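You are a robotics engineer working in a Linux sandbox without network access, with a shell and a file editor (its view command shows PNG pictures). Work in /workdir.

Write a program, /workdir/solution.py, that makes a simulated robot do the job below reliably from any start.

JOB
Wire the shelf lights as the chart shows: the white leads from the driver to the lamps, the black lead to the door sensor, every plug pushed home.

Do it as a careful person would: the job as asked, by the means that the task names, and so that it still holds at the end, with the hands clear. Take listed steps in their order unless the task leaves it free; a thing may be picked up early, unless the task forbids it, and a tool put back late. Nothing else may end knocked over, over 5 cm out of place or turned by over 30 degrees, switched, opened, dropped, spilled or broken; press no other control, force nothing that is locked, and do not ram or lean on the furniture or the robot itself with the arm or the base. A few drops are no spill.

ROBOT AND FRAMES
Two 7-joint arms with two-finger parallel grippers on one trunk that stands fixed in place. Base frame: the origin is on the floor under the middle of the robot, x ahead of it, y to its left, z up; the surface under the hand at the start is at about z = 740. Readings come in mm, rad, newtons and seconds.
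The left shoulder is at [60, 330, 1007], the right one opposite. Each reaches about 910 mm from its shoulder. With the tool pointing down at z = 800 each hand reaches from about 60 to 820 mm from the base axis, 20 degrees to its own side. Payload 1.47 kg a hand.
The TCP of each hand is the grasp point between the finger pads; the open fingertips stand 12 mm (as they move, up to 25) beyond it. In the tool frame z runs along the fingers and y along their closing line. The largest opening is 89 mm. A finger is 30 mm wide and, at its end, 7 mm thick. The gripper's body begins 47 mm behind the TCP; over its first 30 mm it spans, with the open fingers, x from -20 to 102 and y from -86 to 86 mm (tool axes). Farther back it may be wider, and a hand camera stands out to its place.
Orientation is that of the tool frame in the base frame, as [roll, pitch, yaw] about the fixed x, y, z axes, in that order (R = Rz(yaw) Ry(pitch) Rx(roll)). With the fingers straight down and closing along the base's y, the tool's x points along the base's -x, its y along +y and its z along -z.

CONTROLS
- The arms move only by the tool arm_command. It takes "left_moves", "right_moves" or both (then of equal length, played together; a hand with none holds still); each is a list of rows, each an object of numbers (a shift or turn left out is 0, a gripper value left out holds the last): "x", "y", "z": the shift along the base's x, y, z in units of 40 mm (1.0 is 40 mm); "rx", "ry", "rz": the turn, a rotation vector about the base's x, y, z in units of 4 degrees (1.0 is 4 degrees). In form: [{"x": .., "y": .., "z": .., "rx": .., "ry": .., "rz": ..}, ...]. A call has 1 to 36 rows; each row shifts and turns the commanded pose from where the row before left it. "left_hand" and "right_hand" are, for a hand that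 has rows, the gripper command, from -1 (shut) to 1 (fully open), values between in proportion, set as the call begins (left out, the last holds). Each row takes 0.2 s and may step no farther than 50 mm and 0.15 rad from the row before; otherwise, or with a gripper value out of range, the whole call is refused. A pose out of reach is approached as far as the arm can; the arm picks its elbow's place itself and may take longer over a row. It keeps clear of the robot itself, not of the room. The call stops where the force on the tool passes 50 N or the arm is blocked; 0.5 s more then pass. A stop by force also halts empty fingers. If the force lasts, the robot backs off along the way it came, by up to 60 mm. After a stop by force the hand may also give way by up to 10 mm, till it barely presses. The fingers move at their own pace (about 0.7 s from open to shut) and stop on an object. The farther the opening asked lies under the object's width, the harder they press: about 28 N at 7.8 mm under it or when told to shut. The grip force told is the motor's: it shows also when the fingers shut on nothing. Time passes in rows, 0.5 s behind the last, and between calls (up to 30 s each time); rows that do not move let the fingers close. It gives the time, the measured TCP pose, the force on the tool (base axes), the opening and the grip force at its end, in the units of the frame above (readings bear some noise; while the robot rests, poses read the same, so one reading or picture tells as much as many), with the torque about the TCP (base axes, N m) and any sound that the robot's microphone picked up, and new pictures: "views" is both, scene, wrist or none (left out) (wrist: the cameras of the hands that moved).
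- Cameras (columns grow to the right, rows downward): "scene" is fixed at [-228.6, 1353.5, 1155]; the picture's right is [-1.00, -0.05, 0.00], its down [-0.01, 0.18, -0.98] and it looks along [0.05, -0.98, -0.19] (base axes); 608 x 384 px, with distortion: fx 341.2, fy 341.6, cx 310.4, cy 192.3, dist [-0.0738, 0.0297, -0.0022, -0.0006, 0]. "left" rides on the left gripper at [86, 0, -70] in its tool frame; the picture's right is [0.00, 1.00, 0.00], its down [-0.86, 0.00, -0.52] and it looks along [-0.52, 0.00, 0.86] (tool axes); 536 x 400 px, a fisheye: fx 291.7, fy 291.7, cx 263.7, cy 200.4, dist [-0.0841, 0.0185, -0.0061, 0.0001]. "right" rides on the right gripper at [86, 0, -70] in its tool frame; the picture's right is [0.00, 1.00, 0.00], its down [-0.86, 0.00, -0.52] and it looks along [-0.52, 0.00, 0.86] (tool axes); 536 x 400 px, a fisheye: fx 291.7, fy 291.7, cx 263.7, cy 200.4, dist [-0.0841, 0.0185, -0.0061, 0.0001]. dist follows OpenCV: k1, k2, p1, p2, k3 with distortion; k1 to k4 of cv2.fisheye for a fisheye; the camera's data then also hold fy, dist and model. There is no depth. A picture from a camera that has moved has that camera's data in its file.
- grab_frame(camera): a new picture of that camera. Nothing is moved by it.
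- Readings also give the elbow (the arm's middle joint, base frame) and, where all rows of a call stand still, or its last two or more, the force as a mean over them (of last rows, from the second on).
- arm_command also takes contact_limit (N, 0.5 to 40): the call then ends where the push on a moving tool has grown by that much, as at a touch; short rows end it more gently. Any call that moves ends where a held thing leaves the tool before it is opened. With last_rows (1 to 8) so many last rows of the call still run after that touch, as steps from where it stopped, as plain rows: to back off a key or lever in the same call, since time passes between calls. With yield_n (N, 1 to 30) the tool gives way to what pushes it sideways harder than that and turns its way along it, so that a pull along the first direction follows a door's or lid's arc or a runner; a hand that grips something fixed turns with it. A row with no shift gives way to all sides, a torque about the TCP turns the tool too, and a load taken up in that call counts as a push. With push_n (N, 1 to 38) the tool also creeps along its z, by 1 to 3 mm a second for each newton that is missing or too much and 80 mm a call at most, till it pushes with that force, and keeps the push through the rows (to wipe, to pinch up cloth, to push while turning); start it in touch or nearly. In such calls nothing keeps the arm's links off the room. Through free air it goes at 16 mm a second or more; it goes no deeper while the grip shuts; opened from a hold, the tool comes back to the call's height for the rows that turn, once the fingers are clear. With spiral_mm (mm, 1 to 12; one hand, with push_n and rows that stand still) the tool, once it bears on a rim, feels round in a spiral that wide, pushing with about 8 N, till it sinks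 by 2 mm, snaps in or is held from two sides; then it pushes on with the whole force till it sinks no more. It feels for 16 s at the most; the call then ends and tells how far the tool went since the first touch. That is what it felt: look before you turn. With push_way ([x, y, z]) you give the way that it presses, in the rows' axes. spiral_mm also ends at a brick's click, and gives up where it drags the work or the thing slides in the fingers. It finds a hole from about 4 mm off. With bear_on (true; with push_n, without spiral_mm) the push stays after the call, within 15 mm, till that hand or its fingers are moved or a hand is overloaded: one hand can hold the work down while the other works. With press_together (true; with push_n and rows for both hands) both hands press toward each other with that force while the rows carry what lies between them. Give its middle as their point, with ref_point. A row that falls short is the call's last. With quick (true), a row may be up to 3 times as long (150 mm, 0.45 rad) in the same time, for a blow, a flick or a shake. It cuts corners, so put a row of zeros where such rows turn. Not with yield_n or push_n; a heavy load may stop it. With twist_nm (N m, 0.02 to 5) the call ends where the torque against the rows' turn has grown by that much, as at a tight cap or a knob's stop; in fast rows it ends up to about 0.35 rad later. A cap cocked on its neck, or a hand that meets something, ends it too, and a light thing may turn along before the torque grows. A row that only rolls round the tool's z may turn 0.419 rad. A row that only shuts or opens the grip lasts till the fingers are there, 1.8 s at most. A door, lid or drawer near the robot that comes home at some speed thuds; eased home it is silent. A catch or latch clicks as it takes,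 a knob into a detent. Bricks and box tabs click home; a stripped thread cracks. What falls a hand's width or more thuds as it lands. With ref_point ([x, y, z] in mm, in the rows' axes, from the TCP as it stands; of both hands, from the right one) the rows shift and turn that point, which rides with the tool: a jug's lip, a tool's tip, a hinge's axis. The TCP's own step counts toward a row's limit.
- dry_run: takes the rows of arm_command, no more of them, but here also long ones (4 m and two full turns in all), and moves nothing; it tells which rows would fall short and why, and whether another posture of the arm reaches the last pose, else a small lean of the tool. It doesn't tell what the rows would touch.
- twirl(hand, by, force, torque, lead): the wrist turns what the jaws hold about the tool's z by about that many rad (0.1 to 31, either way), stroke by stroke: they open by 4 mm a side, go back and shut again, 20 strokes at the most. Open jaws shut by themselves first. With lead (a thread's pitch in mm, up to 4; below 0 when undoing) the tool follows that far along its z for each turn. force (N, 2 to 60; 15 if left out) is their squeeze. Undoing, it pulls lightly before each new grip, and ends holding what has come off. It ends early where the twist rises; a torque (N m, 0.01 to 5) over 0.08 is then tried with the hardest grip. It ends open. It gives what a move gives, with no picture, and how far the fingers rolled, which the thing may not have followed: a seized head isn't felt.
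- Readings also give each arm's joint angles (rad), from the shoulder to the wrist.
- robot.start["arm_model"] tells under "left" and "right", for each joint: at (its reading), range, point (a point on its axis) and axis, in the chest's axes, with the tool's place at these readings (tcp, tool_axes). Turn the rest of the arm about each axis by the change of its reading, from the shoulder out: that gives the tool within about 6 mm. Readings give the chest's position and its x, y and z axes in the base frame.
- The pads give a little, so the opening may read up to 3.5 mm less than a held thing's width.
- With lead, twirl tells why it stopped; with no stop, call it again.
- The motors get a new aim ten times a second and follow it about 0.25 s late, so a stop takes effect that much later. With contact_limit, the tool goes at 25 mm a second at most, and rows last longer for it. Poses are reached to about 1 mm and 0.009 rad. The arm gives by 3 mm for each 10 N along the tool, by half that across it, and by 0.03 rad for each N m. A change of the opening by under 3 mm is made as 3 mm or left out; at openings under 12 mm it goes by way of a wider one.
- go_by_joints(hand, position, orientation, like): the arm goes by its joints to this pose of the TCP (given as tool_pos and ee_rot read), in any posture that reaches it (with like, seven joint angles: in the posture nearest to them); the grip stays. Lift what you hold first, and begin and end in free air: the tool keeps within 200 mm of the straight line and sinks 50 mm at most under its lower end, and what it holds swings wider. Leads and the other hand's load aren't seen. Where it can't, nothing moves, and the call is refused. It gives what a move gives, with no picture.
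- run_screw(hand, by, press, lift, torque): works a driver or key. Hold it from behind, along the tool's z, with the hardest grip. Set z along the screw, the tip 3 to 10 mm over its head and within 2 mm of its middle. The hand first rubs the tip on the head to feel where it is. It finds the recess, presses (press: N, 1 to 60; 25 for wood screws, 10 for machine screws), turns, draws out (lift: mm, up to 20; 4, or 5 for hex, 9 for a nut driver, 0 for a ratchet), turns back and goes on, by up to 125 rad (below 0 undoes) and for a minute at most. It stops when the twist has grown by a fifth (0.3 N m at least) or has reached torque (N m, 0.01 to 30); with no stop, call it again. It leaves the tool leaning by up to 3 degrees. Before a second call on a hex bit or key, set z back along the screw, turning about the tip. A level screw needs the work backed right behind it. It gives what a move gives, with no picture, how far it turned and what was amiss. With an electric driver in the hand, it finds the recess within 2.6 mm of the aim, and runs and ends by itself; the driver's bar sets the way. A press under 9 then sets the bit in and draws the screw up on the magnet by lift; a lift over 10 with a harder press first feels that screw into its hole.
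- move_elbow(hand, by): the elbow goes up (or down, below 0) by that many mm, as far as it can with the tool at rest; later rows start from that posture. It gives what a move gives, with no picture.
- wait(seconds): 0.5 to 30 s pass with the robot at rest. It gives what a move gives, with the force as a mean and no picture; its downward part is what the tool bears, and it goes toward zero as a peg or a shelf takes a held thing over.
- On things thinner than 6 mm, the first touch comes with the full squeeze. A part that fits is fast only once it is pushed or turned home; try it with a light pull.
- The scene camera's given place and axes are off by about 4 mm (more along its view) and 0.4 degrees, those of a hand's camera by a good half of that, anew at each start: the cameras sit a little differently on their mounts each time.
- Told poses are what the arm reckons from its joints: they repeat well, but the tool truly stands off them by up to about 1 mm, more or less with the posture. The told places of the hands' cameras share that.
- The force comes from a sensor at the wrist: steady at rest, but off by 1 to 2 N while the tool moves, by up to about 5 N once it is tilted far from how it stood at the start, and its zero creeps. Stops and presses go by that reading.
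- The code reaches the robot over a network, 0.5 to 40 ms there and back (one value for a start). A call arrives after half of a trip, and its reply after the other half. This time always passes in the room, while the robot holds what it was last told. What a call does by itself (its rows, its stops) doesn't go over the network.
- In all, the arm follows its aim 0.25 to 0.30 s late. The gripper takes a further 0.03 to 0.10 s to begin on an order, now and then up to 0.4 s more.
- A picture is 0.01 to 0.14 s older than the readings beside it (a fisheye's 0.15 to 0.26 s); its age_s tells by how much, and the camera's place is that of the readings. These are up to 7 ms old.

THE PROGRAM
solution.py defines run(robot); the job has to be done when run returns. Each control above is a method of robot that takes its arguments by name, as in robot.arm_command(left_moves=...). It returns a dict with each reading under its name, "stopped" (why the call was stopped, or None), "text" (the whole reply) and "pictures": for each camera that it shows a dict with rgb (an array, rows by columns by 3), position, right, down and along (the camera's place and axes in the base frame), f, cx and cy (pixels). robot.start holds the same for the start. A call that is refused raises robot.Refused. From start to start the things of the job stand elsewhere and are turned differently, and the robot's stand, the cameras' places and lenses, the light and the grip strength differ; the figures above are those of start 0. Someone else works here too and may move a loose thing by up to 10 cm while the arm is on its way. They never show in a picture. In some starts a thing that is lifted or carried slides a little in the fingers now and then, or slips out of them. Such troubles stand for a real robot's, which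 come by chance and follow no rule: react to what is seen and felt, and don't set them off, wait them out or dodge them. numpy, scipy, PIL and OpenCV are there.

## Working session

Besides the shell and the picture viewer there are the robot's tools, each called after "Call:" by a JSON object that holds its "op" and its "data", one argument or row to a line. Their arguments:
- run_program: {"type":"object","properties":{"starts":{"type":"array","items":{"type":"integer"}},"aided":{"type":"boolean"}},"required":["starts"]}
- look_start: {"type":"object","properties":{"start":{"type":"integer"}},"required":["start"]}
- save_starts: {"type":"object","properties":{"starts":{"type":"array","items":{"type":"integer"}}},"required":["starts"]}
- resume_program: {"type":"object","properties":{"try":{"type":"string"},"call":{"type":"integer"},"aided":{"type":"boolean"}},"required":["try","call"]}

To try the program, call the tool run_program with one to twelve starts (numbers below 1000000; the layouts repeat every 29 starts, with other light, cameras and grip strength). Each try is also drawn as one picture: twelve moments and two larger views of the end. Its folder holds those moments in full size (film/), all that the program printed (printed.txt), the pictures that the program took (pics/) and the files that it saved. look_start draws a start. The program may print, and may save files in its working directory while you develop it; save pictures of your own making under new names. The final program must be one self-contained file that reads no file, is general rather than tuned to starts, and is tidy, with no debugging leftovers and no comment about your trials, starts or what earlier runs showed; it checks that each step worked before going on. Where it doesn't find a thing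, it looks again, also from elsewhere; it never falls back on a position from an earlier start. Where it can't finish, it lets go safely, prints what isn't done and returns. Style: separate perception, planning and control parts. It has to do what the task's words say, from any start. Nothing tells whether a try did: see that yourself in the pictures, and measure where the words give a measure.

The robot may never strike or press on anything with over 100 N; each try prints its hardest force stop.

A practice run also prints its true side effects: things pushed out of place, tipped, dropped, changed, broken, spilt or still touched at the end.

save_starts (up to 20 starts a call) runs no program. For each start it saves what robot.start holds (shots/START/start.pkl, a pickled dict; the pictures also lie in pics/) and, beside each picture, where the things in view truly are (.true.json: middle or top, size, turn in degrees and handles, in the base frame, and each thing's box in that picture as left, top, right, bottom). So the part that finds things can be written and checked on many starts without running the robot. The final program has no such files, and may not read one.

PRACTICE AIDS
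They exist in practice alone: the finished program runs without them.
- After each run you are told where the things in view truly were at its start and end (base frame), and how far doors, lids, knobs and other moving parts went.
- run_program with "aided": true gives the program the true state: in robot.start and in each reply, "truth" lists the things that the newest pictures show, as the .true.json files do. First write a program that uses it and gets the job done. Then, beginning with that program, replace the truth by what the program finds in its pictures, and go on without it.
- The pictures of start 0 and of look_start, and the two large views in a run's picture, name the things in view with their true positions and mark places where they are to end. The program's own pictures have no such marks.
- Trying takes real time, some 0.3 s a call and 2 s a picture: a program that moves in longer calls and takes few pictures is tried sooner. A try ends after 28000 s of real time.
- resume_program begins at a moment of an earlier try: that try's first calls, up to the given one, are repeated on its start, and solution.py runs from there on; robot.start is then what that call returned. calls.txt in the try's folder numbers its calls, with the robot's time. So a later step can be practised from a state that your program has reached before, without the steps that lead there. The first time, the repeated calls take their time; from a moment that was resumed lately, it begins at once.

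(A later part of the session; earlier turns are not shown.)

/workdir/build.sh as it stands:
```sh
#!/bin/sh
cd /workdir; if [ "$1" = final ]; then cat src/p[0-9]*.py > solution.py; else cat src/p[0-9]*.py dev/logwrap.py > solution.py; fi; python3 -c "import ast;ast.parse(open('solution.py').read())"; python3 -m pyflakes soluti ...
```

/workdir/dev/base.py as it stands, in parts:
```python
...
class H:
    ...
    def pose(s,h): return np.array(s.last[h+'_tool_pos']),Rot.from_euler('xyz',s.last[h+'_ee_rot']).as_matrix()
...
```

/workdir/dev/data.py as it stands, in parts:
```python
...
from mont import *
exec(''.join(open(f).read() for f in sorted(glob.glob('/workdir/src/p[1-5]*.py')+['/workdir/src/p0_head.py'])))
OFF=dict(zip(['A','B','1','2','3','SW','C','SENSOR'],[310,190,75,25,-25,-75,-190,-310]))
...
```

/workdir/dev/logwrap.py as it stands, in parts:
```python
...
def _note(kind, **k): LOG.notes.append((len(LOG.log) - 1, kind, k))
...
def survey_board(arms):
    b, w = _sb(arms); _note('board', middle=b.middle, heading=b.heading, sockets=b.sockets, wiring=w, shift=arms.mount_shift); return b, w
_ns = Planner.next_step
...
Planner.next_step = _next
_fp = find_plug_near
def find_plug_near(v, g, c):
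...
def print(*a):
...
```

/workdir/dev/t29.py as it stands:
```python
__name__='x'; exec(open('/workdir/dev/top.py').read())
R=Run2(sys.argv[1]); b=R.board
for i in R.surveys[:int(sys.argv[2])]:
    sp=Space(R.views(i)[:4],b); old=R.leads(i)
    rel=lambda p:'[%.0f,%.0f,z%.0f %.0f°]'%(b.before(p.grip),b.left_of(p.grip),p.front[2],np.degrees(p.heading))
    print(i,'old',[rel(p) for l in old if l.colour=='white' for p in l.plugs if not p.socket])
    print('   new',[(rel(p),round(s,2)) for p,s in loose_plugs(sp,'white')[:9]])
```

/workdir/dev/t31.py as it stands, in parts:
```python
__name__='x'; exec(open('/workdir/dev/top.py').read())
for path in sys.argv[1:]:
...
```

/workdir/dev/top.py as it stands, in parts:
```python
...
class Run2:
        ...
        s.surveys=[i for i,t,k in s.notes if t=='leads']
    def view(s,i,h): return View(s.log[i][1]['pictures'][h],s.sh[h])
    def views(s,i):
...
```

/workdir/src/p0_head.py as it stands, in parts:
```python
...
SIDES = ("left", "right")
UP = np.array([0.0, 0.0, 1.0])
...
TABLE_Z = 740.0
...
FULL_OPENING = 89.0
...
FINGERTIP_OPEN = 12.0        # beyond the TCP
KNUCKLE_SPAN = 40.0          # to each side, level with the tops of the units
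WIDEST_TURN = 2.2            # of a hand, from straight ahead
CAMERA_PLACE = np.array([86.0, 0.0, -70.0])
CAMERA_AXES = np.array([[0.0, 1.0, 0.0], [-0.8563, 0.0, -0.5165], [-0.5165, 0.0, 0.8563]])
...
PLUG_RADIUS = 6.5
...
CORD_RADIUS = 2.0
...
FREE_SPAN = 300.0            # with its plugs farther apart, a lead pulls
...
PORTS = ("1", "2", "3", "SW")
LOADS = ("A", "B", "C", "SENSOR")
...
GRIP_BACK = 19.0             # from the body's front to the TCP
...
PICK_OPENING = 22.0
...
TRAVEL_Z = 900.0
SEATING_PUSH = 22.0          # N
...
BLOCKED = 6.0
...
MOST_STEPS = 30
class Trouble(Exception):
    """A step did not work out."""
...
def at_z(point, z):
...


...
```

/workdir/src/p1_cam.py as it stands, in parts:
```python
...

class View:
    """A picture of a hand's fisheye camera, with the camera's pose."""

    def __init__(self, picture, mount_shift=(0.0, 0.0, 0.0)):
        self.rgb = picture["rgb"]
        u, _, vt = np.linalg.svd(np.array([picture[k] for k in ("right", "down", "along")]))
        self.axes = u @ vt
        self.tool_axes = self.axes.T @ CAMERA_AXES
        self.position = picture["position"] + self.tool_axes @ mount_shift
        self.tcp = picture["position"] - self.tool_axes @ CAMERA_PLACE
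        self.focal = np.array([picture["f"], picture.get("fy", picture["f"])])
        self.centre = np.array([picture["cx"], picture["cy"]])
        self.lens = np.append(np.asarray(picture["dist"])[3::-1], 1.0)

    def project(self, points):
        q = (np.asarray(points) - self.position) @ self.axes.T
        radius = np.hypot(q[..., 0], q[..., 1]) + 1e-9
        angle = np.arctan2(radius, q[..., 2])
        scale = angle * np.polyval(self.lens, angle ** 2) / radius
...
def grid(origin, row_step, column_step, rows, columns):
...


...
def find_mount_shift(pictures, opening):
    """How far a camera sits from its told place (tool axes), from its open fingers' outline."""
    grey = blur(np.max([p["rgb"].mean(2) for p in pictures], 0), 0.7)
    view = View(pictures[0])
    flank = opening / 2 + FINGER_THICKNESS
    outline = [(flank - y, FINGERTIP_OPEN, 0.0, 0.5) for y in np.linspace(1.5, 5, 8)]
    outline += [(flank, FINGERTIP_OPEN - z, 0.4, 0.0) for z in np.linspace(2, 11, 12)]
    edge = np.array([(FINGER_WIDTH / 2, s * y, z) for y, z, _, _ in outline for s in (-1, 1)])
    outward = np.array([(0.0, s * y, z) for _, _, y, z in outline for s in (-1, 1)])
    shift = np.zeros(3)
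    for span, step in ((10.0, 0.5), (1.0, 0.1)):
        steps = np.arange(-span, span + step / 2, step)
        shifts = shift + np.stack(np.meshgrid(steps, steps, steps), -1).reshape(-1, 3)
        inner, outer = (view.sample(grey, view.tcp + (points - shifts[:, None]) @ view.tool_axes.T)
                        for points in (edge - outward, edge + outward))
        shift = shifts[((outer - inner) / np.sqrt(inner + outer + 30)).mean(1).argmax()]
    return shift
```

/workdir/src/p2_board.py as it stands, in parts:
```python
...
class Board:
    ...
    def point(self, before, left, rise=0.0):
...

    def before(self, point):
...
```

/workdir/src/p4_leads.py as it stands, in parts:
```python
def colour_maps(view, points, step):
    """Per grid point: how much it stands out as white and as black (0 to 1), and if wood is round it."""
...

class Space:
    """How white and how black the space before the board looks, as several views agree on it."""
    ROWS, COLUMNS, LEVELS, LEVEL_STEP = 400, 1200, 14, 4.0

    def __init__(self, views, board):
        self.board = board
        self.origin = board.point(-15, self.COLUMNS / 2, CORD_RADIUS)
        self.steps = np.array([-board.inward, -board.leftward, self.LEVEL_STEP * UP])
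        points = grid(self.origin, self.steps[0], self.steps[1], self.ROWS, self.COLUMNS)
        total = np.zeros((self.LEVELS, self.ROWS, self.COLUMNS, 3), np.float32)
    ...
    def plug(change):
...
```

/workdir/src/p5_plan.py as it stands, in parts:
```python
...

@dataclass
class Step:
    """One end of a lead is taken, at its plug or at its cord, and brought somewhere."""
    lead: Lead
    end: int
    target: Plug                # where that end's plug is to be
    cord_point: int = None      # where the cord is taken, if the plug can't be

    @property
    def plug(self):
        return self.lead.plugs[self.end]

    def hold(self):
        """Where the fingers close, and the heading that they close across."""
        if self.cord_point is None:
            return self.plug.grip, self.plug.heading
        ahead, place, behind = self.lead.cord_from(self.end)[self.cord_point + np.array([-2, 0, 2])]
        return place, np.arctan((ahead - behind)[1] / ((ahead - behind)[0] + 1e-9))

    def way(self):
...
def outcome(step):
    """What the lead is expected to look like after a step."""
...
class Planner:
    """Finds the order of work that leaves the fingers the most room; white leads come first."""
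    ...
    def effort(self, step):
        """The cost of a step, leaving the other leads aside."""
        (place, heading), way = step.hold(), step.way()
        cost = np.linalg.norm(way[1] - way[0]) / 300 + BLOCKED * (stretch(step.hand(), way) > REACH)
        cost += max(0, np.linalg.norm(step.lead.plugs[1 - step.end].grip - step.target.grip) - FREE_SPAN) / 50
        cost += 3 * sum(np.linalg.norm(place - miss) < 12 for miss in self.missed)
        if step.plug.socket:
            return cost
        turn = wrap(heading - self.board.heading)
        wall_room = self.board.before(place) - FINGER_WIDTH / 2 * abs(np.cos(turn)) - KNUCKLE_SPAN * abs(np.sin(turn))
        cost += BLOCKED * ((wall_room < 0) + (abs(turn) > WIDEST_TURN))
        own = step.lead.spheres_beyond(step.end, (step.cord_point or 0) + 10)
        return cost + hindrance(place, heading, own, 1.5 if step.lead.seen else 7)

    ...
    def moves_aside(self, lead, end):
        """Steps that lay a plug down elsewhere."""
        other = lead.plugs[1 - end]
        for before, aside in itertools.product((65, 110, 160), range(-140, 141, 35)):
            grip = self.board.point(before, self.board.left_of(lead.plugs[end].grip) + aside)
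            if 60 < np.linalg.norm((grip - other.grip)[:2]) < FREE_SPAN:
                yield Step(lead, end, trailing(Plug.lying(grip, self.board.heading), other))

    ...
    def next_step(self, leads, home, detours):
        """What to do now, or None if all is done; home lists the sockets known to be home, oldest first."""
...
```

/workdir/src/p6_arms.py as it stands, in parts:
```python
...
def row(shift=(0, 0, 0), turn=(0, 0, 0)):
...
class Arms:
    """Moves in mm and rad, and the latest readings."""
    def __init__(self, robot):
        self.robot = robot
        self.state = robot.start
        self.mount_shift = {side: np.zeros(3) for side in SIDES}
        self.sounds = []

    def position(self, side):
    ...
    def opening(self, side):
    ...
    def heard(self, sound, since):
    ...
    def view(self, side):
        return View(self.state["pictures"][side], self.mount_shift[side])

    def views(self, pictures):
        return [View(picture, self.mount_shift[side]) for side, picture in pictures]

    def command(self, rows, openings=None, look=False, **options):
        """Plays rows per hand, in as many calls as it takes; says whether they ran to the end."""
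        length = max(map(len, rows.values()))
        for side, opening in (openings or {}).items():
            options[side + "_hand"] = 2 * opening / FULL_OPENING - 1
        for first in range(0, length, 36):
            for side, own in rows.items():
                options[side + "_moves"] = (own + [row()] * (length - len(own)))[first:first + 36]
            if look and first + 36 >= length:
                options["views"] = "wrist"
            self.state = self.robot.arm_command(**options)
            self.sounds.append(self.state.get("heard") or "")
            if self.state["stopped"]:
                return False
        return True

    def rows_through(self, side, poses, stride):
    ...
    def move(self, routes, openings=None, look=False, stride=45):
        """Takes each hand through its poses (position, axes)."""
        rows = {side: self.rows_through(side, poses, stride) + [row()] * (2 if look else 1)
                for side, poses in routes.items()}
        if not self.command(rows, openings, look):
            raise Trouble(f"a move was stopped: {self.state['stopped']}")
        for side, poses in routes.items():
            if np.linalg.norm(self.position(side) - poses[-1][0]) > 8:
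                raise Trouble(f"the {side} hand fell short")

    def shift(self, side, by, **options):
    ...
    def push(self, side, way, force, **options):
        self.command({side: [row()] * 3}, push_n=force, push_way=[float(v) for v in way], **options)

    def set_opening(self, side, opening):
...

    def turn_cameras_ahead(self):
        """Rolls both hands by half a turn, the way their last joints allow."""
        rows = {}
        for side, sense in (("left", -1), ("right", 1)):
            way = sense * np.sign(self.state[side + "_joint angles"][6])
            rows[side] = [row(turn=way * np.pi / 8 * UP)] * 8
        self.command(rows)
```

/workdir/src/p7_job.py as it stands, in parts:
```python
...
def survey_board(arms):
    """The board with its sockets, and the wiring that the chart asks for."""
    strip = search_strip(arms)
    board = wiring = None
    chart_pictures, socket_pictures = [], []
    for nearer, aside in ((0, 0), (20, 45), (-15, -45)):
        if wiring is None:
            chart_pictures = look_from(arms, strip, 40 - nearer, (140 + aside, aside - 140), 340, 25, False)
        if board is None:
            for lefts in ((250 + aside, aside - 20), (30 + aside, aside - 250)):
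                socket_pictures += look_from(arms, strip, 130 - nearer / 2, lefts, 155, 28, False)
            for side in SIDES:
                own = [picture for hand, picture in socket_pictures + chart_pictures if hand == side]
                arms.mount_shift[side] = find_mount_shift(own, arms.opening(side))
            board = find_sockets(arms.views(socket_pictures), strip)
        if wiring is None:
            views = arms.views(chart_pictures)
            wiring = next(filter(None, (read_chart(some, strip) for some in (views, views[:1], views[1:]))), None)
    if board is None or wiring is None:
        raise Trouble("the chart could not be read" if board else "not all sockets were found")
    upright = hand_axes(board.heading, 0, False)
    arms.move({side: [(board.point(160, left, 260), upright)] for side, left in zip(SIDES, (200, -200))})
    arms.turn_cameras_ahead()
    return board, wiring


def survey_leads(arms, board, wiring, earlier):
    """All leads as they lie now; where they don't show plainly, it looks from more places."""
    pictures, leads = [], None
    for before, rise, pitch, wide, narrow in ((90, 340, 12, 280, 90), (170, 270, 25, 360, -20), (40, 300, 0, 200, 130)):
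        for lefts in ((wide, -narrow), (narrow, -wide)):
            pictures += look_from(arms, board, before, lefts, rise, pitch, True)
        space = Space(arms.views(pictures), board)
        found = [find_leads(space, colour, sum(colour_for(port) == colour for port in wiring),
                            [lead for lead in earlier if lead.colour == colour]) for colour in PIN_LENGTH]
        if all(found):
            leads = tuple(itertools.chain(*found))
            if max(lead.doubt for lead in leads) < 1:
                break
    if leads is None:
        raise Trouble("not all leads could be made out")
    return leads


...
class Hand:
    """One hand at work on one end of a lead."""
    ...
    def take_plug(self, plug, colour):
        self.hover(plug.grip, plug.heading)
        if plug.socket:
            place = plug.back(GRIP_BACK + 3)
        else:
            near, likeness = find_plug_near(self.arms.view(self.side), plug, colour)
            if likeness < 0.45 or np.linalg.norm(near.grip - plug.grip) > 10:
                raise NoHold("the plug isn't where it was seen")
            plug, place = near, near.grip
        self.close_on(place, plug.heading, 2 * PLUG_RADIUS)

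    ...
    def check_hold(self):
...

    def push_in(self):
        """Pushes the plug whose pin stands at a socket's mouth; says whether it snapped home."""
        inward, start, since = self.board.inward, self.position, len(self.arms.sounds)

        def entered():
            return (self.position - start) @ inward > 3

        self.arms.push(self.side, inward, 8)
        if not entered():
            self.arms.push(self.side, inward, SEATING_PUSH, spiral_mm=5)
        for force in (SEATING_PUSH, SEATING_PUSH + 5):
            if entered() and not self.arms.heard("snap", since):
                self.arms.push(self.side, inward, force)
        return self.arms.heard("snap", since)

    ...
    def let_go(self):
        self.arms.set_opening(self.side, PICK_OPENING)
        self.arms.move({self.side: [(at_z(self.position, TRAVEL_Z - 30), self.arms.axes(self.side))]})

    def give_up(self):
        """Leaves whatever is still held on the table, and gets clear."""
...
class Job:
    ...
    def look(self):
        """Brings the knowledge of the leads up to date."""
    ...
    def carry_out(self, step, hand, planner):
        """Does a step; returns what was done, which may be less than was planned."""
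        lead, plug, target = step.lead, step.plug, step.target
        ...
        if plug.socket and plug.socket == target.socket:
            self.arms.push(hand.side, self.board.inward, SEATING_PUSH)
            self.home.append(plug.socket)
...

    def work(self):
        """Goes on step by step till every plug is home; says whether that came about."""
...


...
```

```bash
cd /workdir && python3 - <<'E'
import re
def sub(f,a,b):
    s=open('src/'+f).read(); assert s.count(a)==1,(f,a,s.count(a)); open('src/'+f,'w').write(s.replace(a,b))
sub('p0_head.py','KNUCKLE_SPAN = 40.0','KNUCKLE_SPAN = 56.0')
sub('p1_cam.py','''class View:
    """A picture of a hand's fisheye camera, with the camera's pose."""

    def __init__(self, picture, mount_shift=(0.0, 0.0, 0.0)):
        self.rgb = picture["rgb"]
        u, _, vt = np.linalg.svd(np.array([picture[k] for k in ("right", "down", "along")]))
        self.axes = u @ vt
        self.tool_axes = self.axes.T @ CAMERA_AXES
        self.position = picture["position"] + self.tool_axes @ mount_shift
        self.tcp = picture["position"] - self.tool_axes @ CAMERA_PLACE
''','''@dataclass
class Mount:
    """How a camera sits on its hand against what is told: a shift, and a turn about the TCP (tool axes)."""
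    shift: tuple = (0.0, 0.0, 0.0)
    turn: tuple = (0.0, 0.0, 0.0)


class View:
    """A picture of a hand's fisheye camera, with the camera's pose."""

    def __init__(self, picture, mount):
        self.rgb = picture["rgb"]
        u, _, vt = np.linalg.svd(np.array([picture[k] for k in ("right", "down", "along")]))
        told_axes = (u @ vt).T @ CAMERA_AXES
        self.tcp = picture["position"] - told_axes @ CAMERA_PLACE
        self.tool_axes = told_axes @ Rotation.from_rotvec(mount.turn).as_matrix()
        self.axes = CAMERA_AXES @ self.tool_axes.T
        self.position = self.tcp + self.tool_axes @ (CAMERA_PLACE + mount.shift)
''')
sub('p1_cam.py','view = View(pictures[0])','view = View(pictures[0], Mount())')
sub('p4_leads.py','''class Space:
''','''def find_mount_turns(left, right, board):
    """The cameras' turns (tool axes) that make their views of the flat-lying leads agree."""
    points = grid(board.point(20, 180, CORD_RADIUS + 2), -board.inward, -board.leftward, 220, 360)
    first, second = (colour_maps(view, points, 1.0)[0]["white"].astype(np.float32) for view in (left, right))
    _, match, _, (column, row) = cv2.minMaxLoc(cv2.matchTemplate(second, first[10:-10, 10:-10], cv2.TM_CCOEFF_NORMED))
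    apart = (points[row, column] - points[10, 10]) * (match > 0.6)
    return [np.cross(-UP, share * apart) / (view.tcp[2] - TABLE_Z) @ view.tool_axes
            for view, share in ((left, 0.5), (right, -0.5))]


class Space:
''')
sub('p5_plan.py','''        own = step.lead.spheres_beyond''','''        perched = step.plug.front[2] > TABLE_Z + 2 * PLUG_RADIUS
        cost += BLOCKED / 2 * (perched and step.target.socket is not None)
        own = step.lead.spheres_beyond''')
sub('p5_plan.py','if 60 < np.linalg.norm((grip - other.grip)[:2]) < FREE_SPAN:','if 60 < np.linalg.norm((grip - other.grip)[:2]) < FREE_SPAN or aside == 0:')
sub('p6_arms.py','self.mount_shift = {side: np.zeros(3) for side in SIDES}','self.mounts = {side: Mount() for side in SIDES}')
sub('p6_arms.py','View(self.state["pictures"][side], self.mount_shift[side])','View(self.state["pictures"][side], self.mounts[side])')
sub('p6_arms.py','View(picture, self.mount_shift[side])','View(picture, self.mounts[side])')
sub('p6_arms.py','''        """Takes each hand through its poses (position, axes)."""
        rows = {side: self.rows_through(side, poses, stride) + [row()] * (2 if look else 1)
                for side, poses in routes.items()}
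        if not self.command(rows, openings, look):
            raise Trouble(f"a move was stopped: {self.state['stopped']}")
        for side, poses in routes.items():
            if np.linalg.norm(self.position(side) - poses[-1][0]) > 8:
                raise Trouble(f"the {side} hand fell short")
''','''        """Takes each hand through its poses (position, axes), and makes up for a miss at the last."""
        for tolerance in (3, 8):
            rows = {side: self.rows_through(side, poses, stride) + [row()] * (2 if look else 1)
                    for side, poses in routes.items()}
            if not self.command(rows, openings, look):
                raise Trouble(f"a move was stopped: {self.state['stopped']}")
            if all(np.linalg.norm(self.position(side) - poses[-1][0]) < tolerance for side, poses in routes.items()):
                return
            routes = {side: poses[-1:] for side, poses in routes.items()}
        raise Trouble("a hand fell short")
''')
sub('p6_arms.py','''self.command({side: [row()] * 3}, push_n=force''','''self.command({side: [row()] * round(force / 3)}, push_n=force''')
sub('p6_arms.py','''    def turn_cameras_ahead(self):''','''    def get_clear(self):
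        """Opens both hands and lifts them off the work, as far as they will go."""
        for side in SIDES:
            with contextlib.suppress(Trouble, self.robot.Refused):
                self.set_opening(side, max(self.opening(side), PICK_OPENING))
                self.shift(side, max(0, TRAVEL_Z - self.position(side)[2]) * UP, stride=20)

    def turn_cameras_ahead(self):''')
sub('p6_arms.py','2 * opening / FULL_OPENING - 1','min(1.0, 2 * opening / FULL_OPENING - 1)')
sub('p7_job.py','arms.mount_shift[side] = find_mount_shift','arms.mounts[side].shift = find_mount_shift')
sub('p7_job.py','''        space = Space(arms.views(pictures), board)
''','''        if not earlier and len(pictures) == 4:
            _, right, left, _ = (View(picture, Mount(arms.mounts[side].shift)) for side, picture in pictures)
            arms.mounts["left"].turn, arms.mounts["right"].turn = find_mount_turns(left, right, board)
        space = Space(arms.views(pictures), board)
''')
sub('p7_job.py','plug, place = near, near.grip','plug, place = near, at_z(near.grip, TABLE_Z + PLUG_RADIUS)')
sub('p7_job.py','''        def entered():
            return (self.position - start) @ inward > 3

        self.arms.push(self.side, inward, 8)
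        if not entered():
            self.arms.push(self.side, inward, SEATING_PUSH, spiral_mm=5)
        for force in (SEATING_PUSH, SEATING_PUSH + 5):
            if entered() and not self.arms.heard("snap", since):
                self.arms.push(self.side, inward, force)
''','''        def entered():
            return (self.position - start) @ inward > 3

        self.press(8)
        if not entered():
            self.press(SEATING_PUSH, spiral_mm=5)
        for force in (SEATING_PUSH, SEATING_PUSH + 5):
            if entered() and not self.arms.heard("snap", since):
                self.press(force)
''')
sub('p7_job.py','''    def push_in(self):''','''    def press(self, force, **options):
        self.check_hold()
        self.arms.push(self.side, self.board.inward, force, **options)

    def push_in(self):''')
sub('p7_job.py','''        self.arms.move({self.side: [(at_z(self.position, TRAVEL_Z - 30), self.arms.axes(self.side))]})
''','''        clear = self.position - max(0, GRIP_BACK + 13 - self.board.before(self.position)) * self.board.inward
        axes = self.arms.axes(self.side)
        self.arms.move({self.side: [(clear, axes), (at_z(clear, TRAVEL_Z - 30), axes)]})
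''')
sub('p7_job.py','self.arms.push(hand.side, self.board.inward, SEATING_PUSH)','hand.press(SEATING_PUSH)')
s=open('src/p7_job.py').read(); i=s.index('    def work(self):')
s=s[:i]+'''    def advance(self):
        """Looks, plans and does one step; says whether nothing was left to do."""
        self.look()
        planner = Planner(self.board, self.wiring, self.missed)
        step = planner.next_step(self.leads, self.home, self.detours)
        if step is None:
            return True
        hand = Hand(self.arms, step.hand(), self.board)
        try:
            done = self.carry_out(step, hand, planner)
        except Trouble as trouble:
            if isinstance(trouble, NoHold):
                self.missed.append(step.hold()[0])
            hand.give_up()
            raise
        self.leads = tuple(outcome(done) if lead is done.lead else lead for lead in self.leads)
        self.detours += done.target.socket is None
        hand.let_go()
        return False

    def work(self):
        """Goes on step by step till every plug is home; says whether that came about."""
        for _ in range(MOST_STEPS):
            try:
                if self.advance():
                    return True
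            except (Trouble, self.arms.robot.Refused) as trouble:
                print(f"Looking again: {trouble}")
                self.arms.get_clear()
        return False


def run(robot):
    arms, job = Arms(robot), None
    try:
        job = Job(arms)
        if job.work():
            print("All leads are wired as the chart shows, and every plug is home.")
            return
    except (Trouble, robot.Refused) as trouble:
        print(f"Stopped: {trouble}")
    arms.get_clear()
    home = job.home if job else []
    print("Not done: no plug is known to be home in", ", ".join(name for name in PORTS + LOADS if name not in home))
'''
open('src/p7_job.py','w').write(s)
s=open('dev/logwrap.py').read()
s=s.replace("shift=arms.mount_shift)","shift={h: m.shift for h, m in arms.mounts.items()})")
s=s.replace("_fp = find_plug_near","""_ft = find_mount_turns
def find_mount_turns(*a):
    t = _ft(*a); _note('turns', turns=t); return t
_fp = find_plug_near""")
open('dev/logwrap.py','w').write(s)
s=open('dev/top.py').read()
s=s.replace("""    def view(s,i,h): return View(s.log[i][1]['pictures'][h],s.sh[h])""","""        s.mounts={h:Mount(s.sh[h]) for h in SIDES}
        V=s.views(s.surveys[0]); s.mounts['left'].turn,s.mounts['right'].turn=find_mount_turns(V[2],V[1],s.board)
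    def view(s,i,h): return View(s.log[i][1]['pictures'][h],s.mounts[h])""")
open('dev/top.py','w').write(s)
E
cat > dev/t33.py <<'E'
__name__='x'; exec(open('/workdir/dev/top.py').read())
for path in sys.argv[1:]:
    R=Run2(path); print(path,{h:np.degrees(R.mounts[h].turn).round(2).tolist() for h in SIDES})
E
python3 dev/t33.py runs/012* runs/013*; python3 dev/t29.py runs/013_start51 3;python3 dev/t31.py runs/013_start51
```

```text
runs/012_start12 {'left': [-0.22, 0.11, -0.05], 'right': [0.22, -0.11, 0.05]}
runs/012_start9 {'left': [0.11, 0.11, 0.02], 'right': [-0.11, -0.11, -0.02]}
runs/013_start30 {'left': [0.11, -0.0, 0.02], 'right': [-0.11, -0.0, -0.02]}
runs/013_start33 {'left': [-0.11, -0.23, -0.02], 'right': [0.11, 0.23, 0.02]}
runs/013_start36 {'left': [0.11, -0.23, 0.02], 'right': [-0.11, 0.23, -0.02]}
runs/013_start37 {'left': [-0.11, 0.11, -0.02], 'right': [0.11, -0.11, 0.02]}
runs/013_start39 {'left': [-0.11, -0.0, -0.02], 'right': [0.11, 0.0, 0.02]}
runs/013_start40 {'left': [0.11, -0.11, 0.02], 'right': [-0.11, 0.11, -0.02]}
runs/013_start42 {'left': [0.0, 0.0, 0.0], 'right': [0.0, 0.0, 0.0]}
runs/013_start48 {'left': [-0.22, -0.0, -0.05], 'right': [0.22, 0.0, 0.05]}
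runs/013_start50 {'left': [-0.0, -0.23, 0.0], 'right': [-0.0, 0.22, -0.0]}
runs/013_start51 {'left': [0.66, 0.34, 0.14], 'right': [-0.66, -0.34, -0.14]}
runs/013_start52 {'left': [0.11, -0.0, 0.02], 'right': [-0.11, -0.0, -0.02]}
runs/013_start56 {'left': [0.11, 0.0, 0.02], 'right': [-0.11, -0.0, -0.02]}
9 old ['[132,338,z746 13°]', '[129,219,z746 24°]', '[73,-115,z746 24°]', '[124,-7,z746 23°]', '[93,157,z746 -9°]', '[122,42,z746 -16°]']
   new [('[128,221,z746 24°]', np.float64(0.94)), ('[93,159,z746 -8°]', np.float64(0.93)), ('[124,-7,z746 24°]', np.float64(0.92)), ('[122,44,z746 -15°]', np.float64(0.92)), ('[131,341,z746 13°]', np.float64(0.91)), ('[74,-117,z746 24°]', np.float64(0.91)), ('[242,184,z746 -172°]', np.float64(0.57)), ('[286,201,z746 131°]', np.float64(0.52)), ('[304,243,z746 90°]', np.float64(0.51))]
23 old ['[131,338,z746 14°]', '[129,218,z746 24°]', '[73,-115,z746 25°]', '[124,-7,z746 23°]', '[93,157,z746 -9°]', '[122,42,z746 -17°]']
   new [('[124,-7,z746 24°]', np.float64(0.94)), ('[93,159,z746 -8°]', np.float64(0.93)), ('[122,44,z746 -16°]', np.float64(0.92)), ('[74,-117,z746 24°]', np.float64(0.92)), ('[127,221,z746 24°]', np.float64(0.92)), ('[130,341,z746 14°]', np.float64(0.9)), ('[242,184,z746 -172°]', np.float64(0.62)), ('[285,201,z746 132°]', np.float64(0.52)), ('[303,244,z746 90°]', np.float64(0.51))]
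37 old ['[132,336,z746 23°]', '[129,214,z746 35°]', '[73,-115,z746 25°]', '[124,-7,z746 23°]', '[90,159,z746 -16°]', '[107,-59,z746 -27°]']
   new [('[108,-61,z746 -28°]', np.float64(0.97)), ('[90,162,z746 -15°]', np.float64(0.94)), ('[127,216,z746 36°]', np.float64(0.92)), ('[124,-7,z746 24°]', np.float64(0.92)), ('[74,-117,z746 25°]', np.float64(0.92)), ('[131,339,z746 23°]', np.float64(0.9)), ('[222,159,z746 -149°]', np.float64(0.55)), ('[294,223,z746 86°]', np.float64(0.52)), ('[175,180,z746 -139°]', np.float64(0.5))]
runs/013_start51 {'left': [0.6, -2.6, 2.4], 'right': [1.3, 4.4, -1.4]}
w   338  |    58:  0.8, 2.4 1.02 |                       |   246:  1.7, 3.5 0.89 |                      
w   219  |   -62:  0.9, 2.6 0.96 |                       |   126:  1.7, 2.9 1.01 |                      
w  -115  |                       |   -22: -1.3,-2.2 1.02 |  -207: -1.0,-1.3 0.90 |   168: -0.6,-2.5 1.04
w    -7  |  -287: -1.0, 0.5 0.84 |    86: -0.8,-1.2 1.07 |   -99:  0.3,-0.2 0.97 |   276:  0.1,-2.0 0.94
w   157  |  -124:  0.8, 3.0 0.99 |   249: -1.1, 1.6 0.96 |    65:  1.1, 2.6 1.05 |                      
w    42  |  -238:  0.7, 3.4 0.91 |   135: -1.0, 1.3 1.05 |   -50:  0.8, 2.2 1.02 |                      
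b  -320  |                       |  -228: -2.2,-3.8 0.83 |                       |   -38: -1.3,-2.9 1.01
b  -203  |                       |  -111: -1.2,-2.8 0.97 |  -295: -0.3, 0.8 0.76 |    79: -0.3,-2.9 1.00
```

```bash
cd /workdir && ./build.sh
```

```text
(no output)
```

Call:
{"op": "run_program", "data": {
  "starts": [58,60,61,63,64,72,73,74,75,76,78,82]
}}

```text
start 58: the program ran to its end; ended at 300 s after 122 calls; force stops 0; side effects: none; picture: runs/014_start58/film.png
truly, at the start (base frame, mm): white lead middle [286.0, -217.0, 743.0]; white lead plug middle [407.0, -161.0, 746.0], turned -90.0 degrees; white lead plug middle [407.0, -281.0, 746.0], turned -92.0 degrees; white lead middle [261.0, 168.0, 743.0]; white lead plug middle [348.0, 271.0, 746.0], turned -66.0 degrees; white lead plug middle [396.0, 161.0, 746.0], turned -66.0 degrees; white lead middle [306.0, -31.0, 743.0]; white lead plug middle [436.0, 5.0, 746.0], turned -101.0 degrees; white lead plug middle [413.0, -113.0, 746.0], turned -101.0 degrees; black lead middle [270.0, -351.0, 743.0]; black lead plug middle [408.0, -347.0, 746.0], turned -114.0 degrees; black lead plug middle [357.0, -456.0, 746.0], turned -115.0 degrees
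truly, at the end (base frame, mm): white lead middle [383.0, -156.0, 761.0]; white lead plug middle [486.0, -25.0, 783.0], turned -90.0 degrees; white lead plug middle [486.0, -290.0, 783.0], turned -90.0 degrees; white lead middle [386.0, 70.0, 766.0]; white lead plug middle [486.0, 210.0, 783.0], turned -90.0 degrees; white lead plug middle [486.0, -74.0, 783.0], turned -93.0 degrees; white lead middle [375.0, -16.0, 759.0]; white lead plug middle [486.0, 90.0, 783.0], turned -90.0 degrees; white lead plug middle [486.0, -125.0, 783.0], turned -90.0 degrees; black lead middle [378.0, -294.0, 760.0]; black lead plug middle [488.0, -175.0, 783.0], turned -90.0 degrees; black lead plug middle [488.0, -410.0, 783.0], turned -90.0 degrees; wiring chart middle [744.0, -21.0, 873.0], turned -90.0 degrees
@122 All leads are wired as the chart shows, and every plug is home.

start 60: the program ran to its end; ended at 366 s after 136 calls; force stops 0; side effects: none; picture: runs/014_start60/film.png
truly, at the start (base frame, mm): white lead middle [298.0, -277.0, 743.0]; white lead plug middle [390.0, -180.0, 746.0], turned -70.0 degrees; white lead plug middle [432.0, -293.0, 746.0], turned -69.0 degrees; white lead middle [263.0, 253.0, 743.0]; white lead plug middle [398.0, 253.0, 746.0], turned -116.0 degrees; white lead plug middle [345.0, 145.0, 746.0], turned -116.0 degrees; white lead middle [303.0, -72.0, 743.0]; white lead plug middle [382.0, 37.0, 746.0], turned -62.0 degrees; white lead plug middle [438.0, -69.0, 746.0], turned -62.0 degrees; black lead middle [248.0, -391.0, 744.0]; black lead plug middle [353.0, -297.0, 746.0], turned -73.0 degrees; black lead plug middle [380.0, -421.0, 746.0], turned -76.0 degrees; wiring chart middle [721.0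, -161.0, 873.0], turned -90.0 degrees
truly, at the end (base frame, mm): white lead middle [382.0, -160.0, 761.0]; white lead plug middle [486.0, -26.0, 783.0], turned -88.0 degrees; white lead plug middle [486.0, -289.0, 783.0], turned -91.0 degrees; white lead middle [386.0, 68.0, 766.0]; white lead plug middle [485.0, 210.0, 784.0], turned -90.0 degrees; white lead plug middle [486.0, -75.0, 784.0], turned -90.0 degrees; white lead middle [375.0, -18.0, 760.0]; white lead plug middle [486.0, 90.0, 783.0], turned -91.0 degrees; white lead plug middle [486.0, -125.0, 783.0], turned -90.0 degrees; black lead middle [378.0, -291.0, 760.0]; black lead plug middle [488.0, -175.0, 783.0], turned -90.0 degrees; black lead plug middle [488.0, -410.0, 783.0], turned -90.0 degrees; wiring chart middle [721.0, -161.0, 873.0], turned -90.0 degrees
@136 All leads are wired as the chart shows, and every plug is home.

start 61: the program ran to its end; ended at 365 s after 134 calls; force stops 0; side effects: none; picture: runs/014_start61/film.png
truly, at the start (base frame, mm): white lead middle [326.0, -20.0, 743.0]; white lead plug middle [442.0, 49.0, 746.0], turned -86.0 degrees; white lead plug middle [451.0, -71.0, 746.0], turned -86.0 degrees; white lead middle [280.0, 331.0, 743.0]; white lead plug middle [396.0, 399.0, 746.0], turned -86.0 degrees; white lead plug middle [404.0, 279.0, 746.0], turned -86.0 degrees; white lead middle [294.0, 109.0, 743.0]; white lead plug middle [377.0, 216.0, 746.0], turned -64.0 degrees; white lead plug middle [429.0, 107.0, 746.0], turned -64.0 degrees; black lead middle [272.0, -234.0, 743.0]; black lead plug middle [405.0, -203.0, 746.0], turned -103.0 degrees; black lead plug middle [379.0, -320.0, 746.0], turned -103.0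 degrees; wiring chart middle [717.0, -8.0, 873.0], turned -88.0 degrees
truly, at the end (base frame, mm): white lead middle [383.0, -6.0, 760.0]; white lead plug middle [486.0, 125.0, 783.0], turned -90.0 degrees; white lead plug middle [486.0, -140.0, 783.0], turned -90.0 degrees; white lead middle [386.0, 218.0, 766.0]; white lead plug middle [486.0, 360.0, 783.0], turned -90.0 degrees; white lead plug middle [485.0, 76.0, 784.0], turned -91.0 degrees; white lead middle [375.0, 137.0, 762.0]; white lead plug middle [485.0, 240.0, 784.0], turned -90.0 degrees; white lead plug middle [485.0, 25.0, 784.0], turned -91.0 degrees; black lead middle [378.0, -143.0, 760.0]; black lead plug middle [488.0, -25.0, 783.0], turned -90.0 degrees; black lead plug middle [488.0, -260.0, 783.0], turned -90.0 degrees; wiring chart middle [717.0, -8.0, 873.0], turned -88.0 degrees
@134 All leads are wired as the chart shows, and every plug is home.

start 63: the program ran to its end; ended at 311 s after 124 calls; force stops 0; side effects: none; picture: runs/014_start63/film.png
truly, at the start (base frame, mm): white lead middle [322.0, -205.0, 743.0]; white lead plug middle [426.0, -119.0, 746.0], turned -77.0 degrees; white lead plug middle [453.0, -236.0, 746.0], turned -77.0 degrees; white lead middle [317.0, 211.0, 743.0]; white lead plug middle [415.0, 306.0, 746.0], turned -70.0 degrees; white lead plug middle [448.0, 193.0, 746.0], turned -73.0 degrees; white lead middle [297.0, 71.0, 742.0]; white lead plug middle [422.0, 85.0, 746.0], turned -111.0 degrees; white lead plug middle [397.0, -28.0, 746.0], turned -115.0 degrees; black lead middle [377.0, -364.0, 743.0]; black lead plug middle [498.0, -301.0, 746.0], turned -88.0 degrees; black lead plug middle [501.0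, -421.0, 746.0], turned -88.0 degrees; wiring chart middle [789.0, -117.0, 873.0], turned -92.0 degrees
truly, at the end (base frame, mm): white lead middle [433.0, -107.0, 761.0]; white lead plug middle [536.0, 25.0, 783.0], turned -90.0 degrees; white lead plug middle [536.0, -240.0, 783.0], turned -90.0 degrees; white lead middle [436.0, 117.0, 766.0]; white lead plug middle [536.0, 260.0, 783.0], turned -90.0 degrees; white lead plug middle [536.0, -25.0, 783.0], turned -90.0 degrees; white lead middle [425.0, 34.0, 759.0]; white lead plug middle [536.0, 140.0, 783.0], turned -90.0 degrees; white lead plug middle [536.0, -75.0, 783.0], turned -90.0 degrees; black lead middle [428.0, -242.0, 760.0]; black lead plug middle [538.0, -125.0, 783.0], turned -90.0 degrees; black lead plug middle [538.0, -360.0, 783.0], turned -90.0 degrees
@124 All leads are wired as the chart shows, and every plug is home.

start 64: the program ran to its end; ended at 310 s after 121 calls; force stops 0; side effects: none; picture: runs/014_start64/film.png
truly, at the start (base frame, mm): white lead middle [259.0, -137.0, 743.0]; white lead plug middle [346.0, -34.0, 746.0], turned -66.0 degrees; white lead plug middle [394.0, -144.0, 746.0], turned -66.0 degrees; white lead middle [299.0, 366.0, 743.0]; white lead plug middle [433.0, 366.0, 746.0], turned -116.0 degrees; white lead plug middle [380.0, 258.0, 746.0], turned -116.0 degrees; white lead middle [331.0, 47.0, 745.0]; white lead plug middle [453.0, 53.0, 746.0], turned -104.0 degrees; white lead plug middle [423.0, -64.0, 746.0], turned -104.0 degrees; black lead middle [300.0, -314.0, 743.0]; black lead plug middle [434.0, -288.0, 746.0], turned -105.0 degrees; black lead plug middle [403.0, -404.0, 746.0], turned -105.0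 degrees
truly, at the end (base frame, mm): white lead middle [383.0, -59.0, 761.0]; white lead plug middle [486.0, 75.0, 783.0], turned -90.0 degrees; white lead plug middle [486.0, -190.0, 784.0], turned -89.0 degrees; white lead middle [386.0, 167.0, 767.0]; white lead plug middle [485.0, 310.0, 784.0], turned -89.0 degrees; white lead plug middle [486.0, 25.0, 783.0], turned -90.0 degrees; white lead middle [378.0, 98.0, 761.0]; white lead plug middle [485.0, 190.0, 783.0], turned -90.0 degrees; white lead plug middle [486.0, -25.0, 783.0], turned -90.0 degrees; black lead middle [378.0, -192.0, 760.0]; black lead plug middle [488.0, -75.0, 783.0], turned -90.0 degrees; black lead plug middle [488.0, -310.0, 783.0], turned -90.0 degrees
@121 All leads are wired as the chart shows, and every plug is home.

start 72: the program ran to its end; ended at 305 s after 123 calls; force stops 0; side effects: none; picture: runs/014_start72/film.png
truly, at the start (base frame, mm): white lead middle [271.0, -172.0, 743.0]; white lead plug middle [368.0, -79.0, 746.0], turned -73.0 degrees; white lead plug middle [404.0, -193.0, 746.0], turned -73.0 degrees; white lead middle [296.0, 283.0, 743.0]; white lead plug middle [429.0, 303.0, 746.0], turned -108.0 degrees; white lead plug middle [392.0, 189.0, 746.0], turned -108.0 degrees; white lead middle [325.0, 36.0, 743.0]; white lead plug middle [452.0, 81.0, 746.0], turned -97.0 degrees; white lead plug middle [437.0, -38.0, 746.0], turned -97.0 degrees; black lead middle [308.0, -336.0, 743.0]; black lead plug middle [439.0, -297.0, 746.0], turned -100.0 degrees; black lead plug middle [419.0, -416.0, 746.0], turned -100.0 degrees; wiring chart middle [757.0, -149.0, 873.0], turned -87.0 degrees
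truly, at the end (base frame, mm): white lead middle [383.0, -106.0, 762.0]; white lead plug middle [486.0, 25.0, 783.0], turned -90.0 degrees; white lead plug middle [486.0, -240.0, 784.0], turned -90.0 degrees; white lead middle [386.0, 119.0, 765.0]; white lead plug middle [486.0, 260.0, 783.0], turned -90.0 degrees; white lead plug middle [486.0, -25.0, 784.0], turned -90.0 degrees; white lead middle [375.0, 30.0, 759.0]; white lead plug middle [486.0, 140.0, 783.0], turned -90.0 degrees; white lead plug middle [486.0, -75.0, 783.0], turned -89.0 degrees; black lead middle [378.0, -241.0, 760.0]; black lead plug middle [488.0, -125.0, 783.0], turned -90.0 degrees; black lead plug middle [488.0, -360.0, 783.0], turned -90.0 degrees
@123 All leads are wired as the chart shows, and every plug is home.

start 73: the program ran to its end; ended at 302 s after 120 calls; force stops 0; side effects: none; picture: runs/014_start73/film.png
truly, at the start (base frame, mm): white lead middle [289.0, -307.0, 743.0]; white lead plug middle [383.0, -210.0, 746.0], turned -71.0 degrees; white lead plug middle [423.0, -324.0, 746.0], turned -71.0 degrees; white lead middle [281.0, 153.0, 743.0]; white lead plug middle [405.0, 204.0, 746.0], turned -94.0 degrees; white lead plug middle [397.0, 84.0, 746.0], turned -94.0 degrees; white lead middle [256.0, -82.0, 743.0]; white lead plug middle [387.0, -51.0, 746.0], turned -103.0 degrees; white lead plug middle [360.0, -168.0, 746.0], turned -103.0 degrees; black lead middle [251.0, -444.0, 743.0]; black lead plug middle [377.0, -391.0, 746.0], turned -93.0 degrees; black lead plug middle [371.0, -511.0, 746.0], turned -93.0 degrees; wiring chart middle [743.0, -159.0, 873.0], turned -97.0 degrees
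truly, at the end (base frame, mm): white lead middle [383.0, -206.0, 761.0]; white lead plug middle [486.0, -75.0, 783.0], turned -89.0 degrees; white lead plug middle [486.0, -340.0, 783.0], turned -90.0 degrees; white lead middle [386.0, 17.0, 767.0]; white lead plug middle [486.0, 160.0, 783.0], turned -90.0 degrees; white lead plug middle [486.0, -125.0, 784.0], turned -89.0 degrees; white lead middle [375.0, -65.0, 760.0]; white lead plug middle [486.0, 40.0, 783.0], turned -90.0 degrees; white lead plug middle [486.0, -175.0, 783.0], turned -90.0 degrees; black lead middle [378.0, -343.0, 760.0]; black lead plug middle [488.0, -225.0, 783.0], turned -90.0 degrees; black lead plug middle [488.0, -460.0, 783.0], turned -90.0 degrees; wiring chart middle [743.0, -159.0, 873.0], turned -97.0 degrees
@120 All leads are wired as the chart shows, and every plug is home.

start 74: the program ran to its end; ended at 306 s after 121 calls; force stops 0; side effects: none; picture: runs/014_start74/film.png
truly, at the start (base frame, mm): white lead middle [296.0, -251.0, 743.0]; white lead plug middle [427.0, -218.0, 746.0], turned -102.0 degrees; white lead plug middle [401.0, -335.0, 746.0], turned -102.0 degrees; white lead middle [274.0, 171.0, 743.0]; white lead plug middle [408.0, 183.0, 746.0], turned -111.0 degrees; white lead plug middle [365.0, 72.0, 746.0], turned -111.0 degrees; white lead middle [324.0, -12.0, 743.0]; white lead plug middle [434.0, 65.0, 746.0], turned -82.0 degrees; white lead plug middle [452.0, -54.0, 746.0], turned -82.0 degrees; black lead middle [266.0, -488.0, 743.0]; black lead plug middle [376.0, -408.0, 746.0], turned -80.0 degrees; black lead plug middle [397.0, -526.0, 746.0], turned -80.0 degrees; wiring chart middle [760.0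, -151.0, 873.0], turned -93.0 degrees
truly, at the end (base frame, mm): white lead middle [383.0, -207.0, 761.0]; white lead plug middle [486.0, -75.0, 783.0], turned -89.0 degrees; white lead plug middle [486.0, -340.0, 783.0], turned -90.0 degrees; white lead middle [386.0, 17.0, 766.0]; white lead plug middle [485.0, 159.0, 784.0], turned -88.0 degrees; white lead plug middle [486.0, -125.0, 783.0], turned -90.0 degrees; white lead middle [376.0, -71.0, 760.0]; white lead plug middle [485.0, 40.0, 784.0], turned -91.0 degrees; white lead plug middle [486.0, -175.0, 783.0], turned -90.0 degrees; black lead middle [378.0, -342.0, 760.0]; black lead plug middle [488.0, -225.0, 783.0], turned -90.0 degrees; black lead plug middle [488.0, -460.0, 783.0], turned -90.0 degrees
@121 All leads are wired as the chart shows, and every plug is home.

start 75: the program ran to its end; ended at 336 s after 126 calls; force stops 0; side effects: none; picture: runs/014_start75/film.png
truly, at the start (base frame, mm): white lead middle [326.0, -43.0, 743.0]; white lead plug middle [455.0, -31.0, 746.0], turned -111.0 degrees; white lead plug middle [423.0, -142.0, 746.0], turned -112.0 degrees; white lead middle [303.0, 395.0, 743.0]; white lead plug middle [438.0, 404.0, 746.0], turned -113.0 degrees; white lead plug middle [392.0, 294.0, 746.0], turned -113.0 degrees; white lead middle [301.0, 67.0, 743.0]; white lead plug middle [408.0, 159.0, 746.0], turned -70.0 degrees; white lead plug middle [424.0, 49.0, 746.0], turned -69.0 degrees; black lead middle [303.0, -251.0, 743.0]; black lead plug middle [433.0, -208.0, 746.0], turned -98.0 degrees; black lead plug middle [416.0, -327.0, 746.0], turned -98.0 degrees; wiring chart middle [772.0, -15.0, 873.0], turned -89.0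 degrees
truly, at the end (base frame, mm): white lead middle [434.0, -6.0, 760.0]; white lead plug middle [535.0, 125.0, 784.0], turned -91.0 degrees; white lead plug middle [536.0, -140.0, 783.0], turned -90.0 degrees; white lead middle [436.0, 218.0, 765.0]; white lead plug middle [536.0, 360.0, 783.0], turned -89.0 degrees; white lead plug middle [535.0, 76.0, 784.0], turned -92.0 degrees; white lead middle [425.0, 132.0, 760.0]; white lead plug middle [536.0, 240.0, 783.0], turned -90.0 degrees; white lead plug middle [536.0, 25.0, 783.0], turned -90.0 degrees; black lead middle [428.0, -141.0, 760.0]; black lead plug middle [538.0, -25.0, 783.0], turned -90.0 degrees; black lead plug middle [538.0, -260.0, 783.0], turned -90.0 degrees; wiring chart middle [772.0, -15.0, 873.0], turned -89.0 degrees
@126 All leads are wired as the chart shows, and every plug is home.

start 76: the program ran to its end; ended at 299 s after 120 calls; force stops 0; side effects: none; picture: runs/014_start76/film.png
truly, at the start (base frame, mm): white lead middle [328.0, -157.0, 743.0]; white lead plug middle [442.0, -84.0, 746.0], turned -84.0 degrees; white lead plug middle [454.0, -204.0, 746.0], turned -84.0 degrees; white lead middle [282.0, 164.0, 742.0]; white lead plug middle [380.0, 256.0, 746.0], turned -73.0 degrees; white lead plug middle [414.0, 142.0, 746.0], turned -73.0 degrees; white lead middle [363.0, -2.0, 743.0]; white lead plug middle [476.0, 72.0, 746.0], turned -83.0 degrees; white lead plug middle [490.0, -47.0, 746.0], turned -83.0 degrees; black lead middle [359.0, -380.0, 743.0]; black lead plug middle [430.0, -263.0, 746.0], turned -57.0 degrees; black lead plug middle [495.0, -364.0, 746.0], turned -57.0 degrees; wiring chart middle [796.0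, -140.0, 873.0], turned -89.0 degrees
truly, at the end (base frame, mm): white lead middle [433.0, -103.0, 761.0]; white lead plug middle [535.0, 26.0, 784.0], turned -91.0 degrees; white lead plug middle [536.0, -240.0, 783.0], turned -91.0 degrees; white lead middle [436.0, 118.0, 766.0]; white lead plug middle [536.0, 260.0, 783.0], turned -90.0 degrees; white lead plug middle [536.0, -25.0, 783.0], turned -90.0 degrees; white lead middle [425.0, 31.0, 759.0]; white lead plug middle [536.0, 140.0, 783.0], turned -90.0 degrees; white lead plug middle [536.0, -75.0, 783.0], turned -90.0 degrees; black lead middle [428.0, -241.0, 760.0]; black lead plug middle [538.0, -125.0, 783.0], turned -90.0 degrees; black lead plug middle [538.0, -360.0, 783.0], turned -90.0 degrees
@120 All leads are wired as the chart shows, and every plug is home.

start 78: the program ran to its end; ended at 325 s after 129 calls; force stops 0; side effects: none; picture: runs/014_start78/film.png
truly, at the start (base frame, mm): white lead middle [340.0, -243.0, 743.0]; white lead plug middle [420.0, -133.0, 746.0], turned -58.0 degrees; white lead plug middle [473.0, -237.0, 746.0], turned -64.0 degrees; white lead middle [283.0, 200.0, 742.0]; white lead plug middle [394.0, 275.0, 746.0], turned -82.0 degrees; white lead plug middle [410.0, 157.0, 746.0], turned -82.0 degrees; white lead middle [356.0, -3.0, 743.0]; white lead plug middle [482.0, 45.0, 746.0], turned -96.0 degrees; white lead plug middle [470.0, -74.0, 746.0], turned -96.0 degrees; black lead middle [302.0, -296.0, 743.0]; black lead plug middle [433.0, -323.0, 747.0], turned -129.0 degrees; black lead plug middle [365.0, -422.0, 746.0], turned -127.0 degrees; wiring chart middle [780.0, -65.0, 873.0], turned -91.0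 degrees
truly, at the end (base frame, mm): white lead middle [432.0, -157.0, 763.0]; white lead plug middle [536.0, -25.0, 783.0], turned -89.0 degrees; white lead plug middle [536.0, -290.0, 783.0], turned -90.0 degrees; white lead middle [436.0, 68.0, 766.0]; white lead plug middle [536.0, 210.0, 783.0], turned -90.0 degrees; white lead plug middle [536.0, -75.0, 783.0], turned -90.0 degrees; white lead middle [425.0, -18.0, 760.0]; white lead plug middle [536.0, 90.0, 784.0], turned -90.0 degrees; white lead plug middle [536.0, -125.0, 783.0], turned -90.0 degrees; black lead middle [428.0, -290.0, 760.0]; black lead plug middle [538.0, -175.0, 783.0], turned -90.0 degrees; black lead plug middle [538.0, -410.0, 783.0], turned -90.0 degrees; wiring chart middle [780.0, -65.0, 873.0], turned -91.0 degrees
@129 All leads are wired as the chart shows, and every plug is home.

start 82: the program ran to its end; ended at 296 s after 121 calls; force stops 0; side effects: none; picture: runs/014_start82/film.png
truly, at the start (base frame, mm): white lead middle [342.0, -177.0, 743.0]; white lead plug middle [466.0, -125.0, 746.0], turned -94.0 degrees; white lead plug middle [459.0, -245.0, 746.0], turned -94.0 degrees; white lead middle [309.0, 195.0, 743.0]; white lead plug middle [444.0, 198.0, 746.0], turned -115.0 degrees; white lead plug middle [394.0, 89.0, 746.0], turned -115.0 degrees; white lead middle [327.0, 24.0, 743.0]; white lead plug middle [462.0, 32.0, 746.0], turned -113.0 degrees; white lead plug middle [415.0, -78.0, 746.0], turned -113.0 degrees; black lead middle [314.0, -341.0, 743.0]; black lead plug middle [450.0, -334.0, 746.0], turned -113.0 degrees; black lead plug middle [403.0, -444.0, 746.0], turned -113.0 degrees
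truly, at the end (base frame, mm): white lead middle [433.0, -155.0, 761.0]; white lead plug middle [536.0, -25.0, 783.0], turned -90.0 degrees; white lead plug middle [536.0, -290.0, 783.0], turned -90.0 degrees; white lead middle [437.0, 68.0, 765.0]; white lead plug middle [536.0, 210.0, 783.0], turned -90.0 degrees; white lead plug middle [536.0, -75.0, 783.0], turned -90.0 degrees; white lead middle [425.0, -19.0, 759.0]; white lead plug middle [536.0, 91.0, 783.0], turned -91.0 degrees; white lead plug middle [536.0, -125.0, 783.0], turned -90.0 degrees; black lead middle [428.0, -291.0, 760.0]; black lead plug middle [538.0, -175.0, 783.0], turned -90.0 degrees; black lead plug middle [538.0, -410.0, 783.0], turned -90.0 degrees; wiring chart middle [766.0, -120.0, 873.0], turned -89.0 degrees
@121 All leads are wired as the chart shows, and every plug is home.
```

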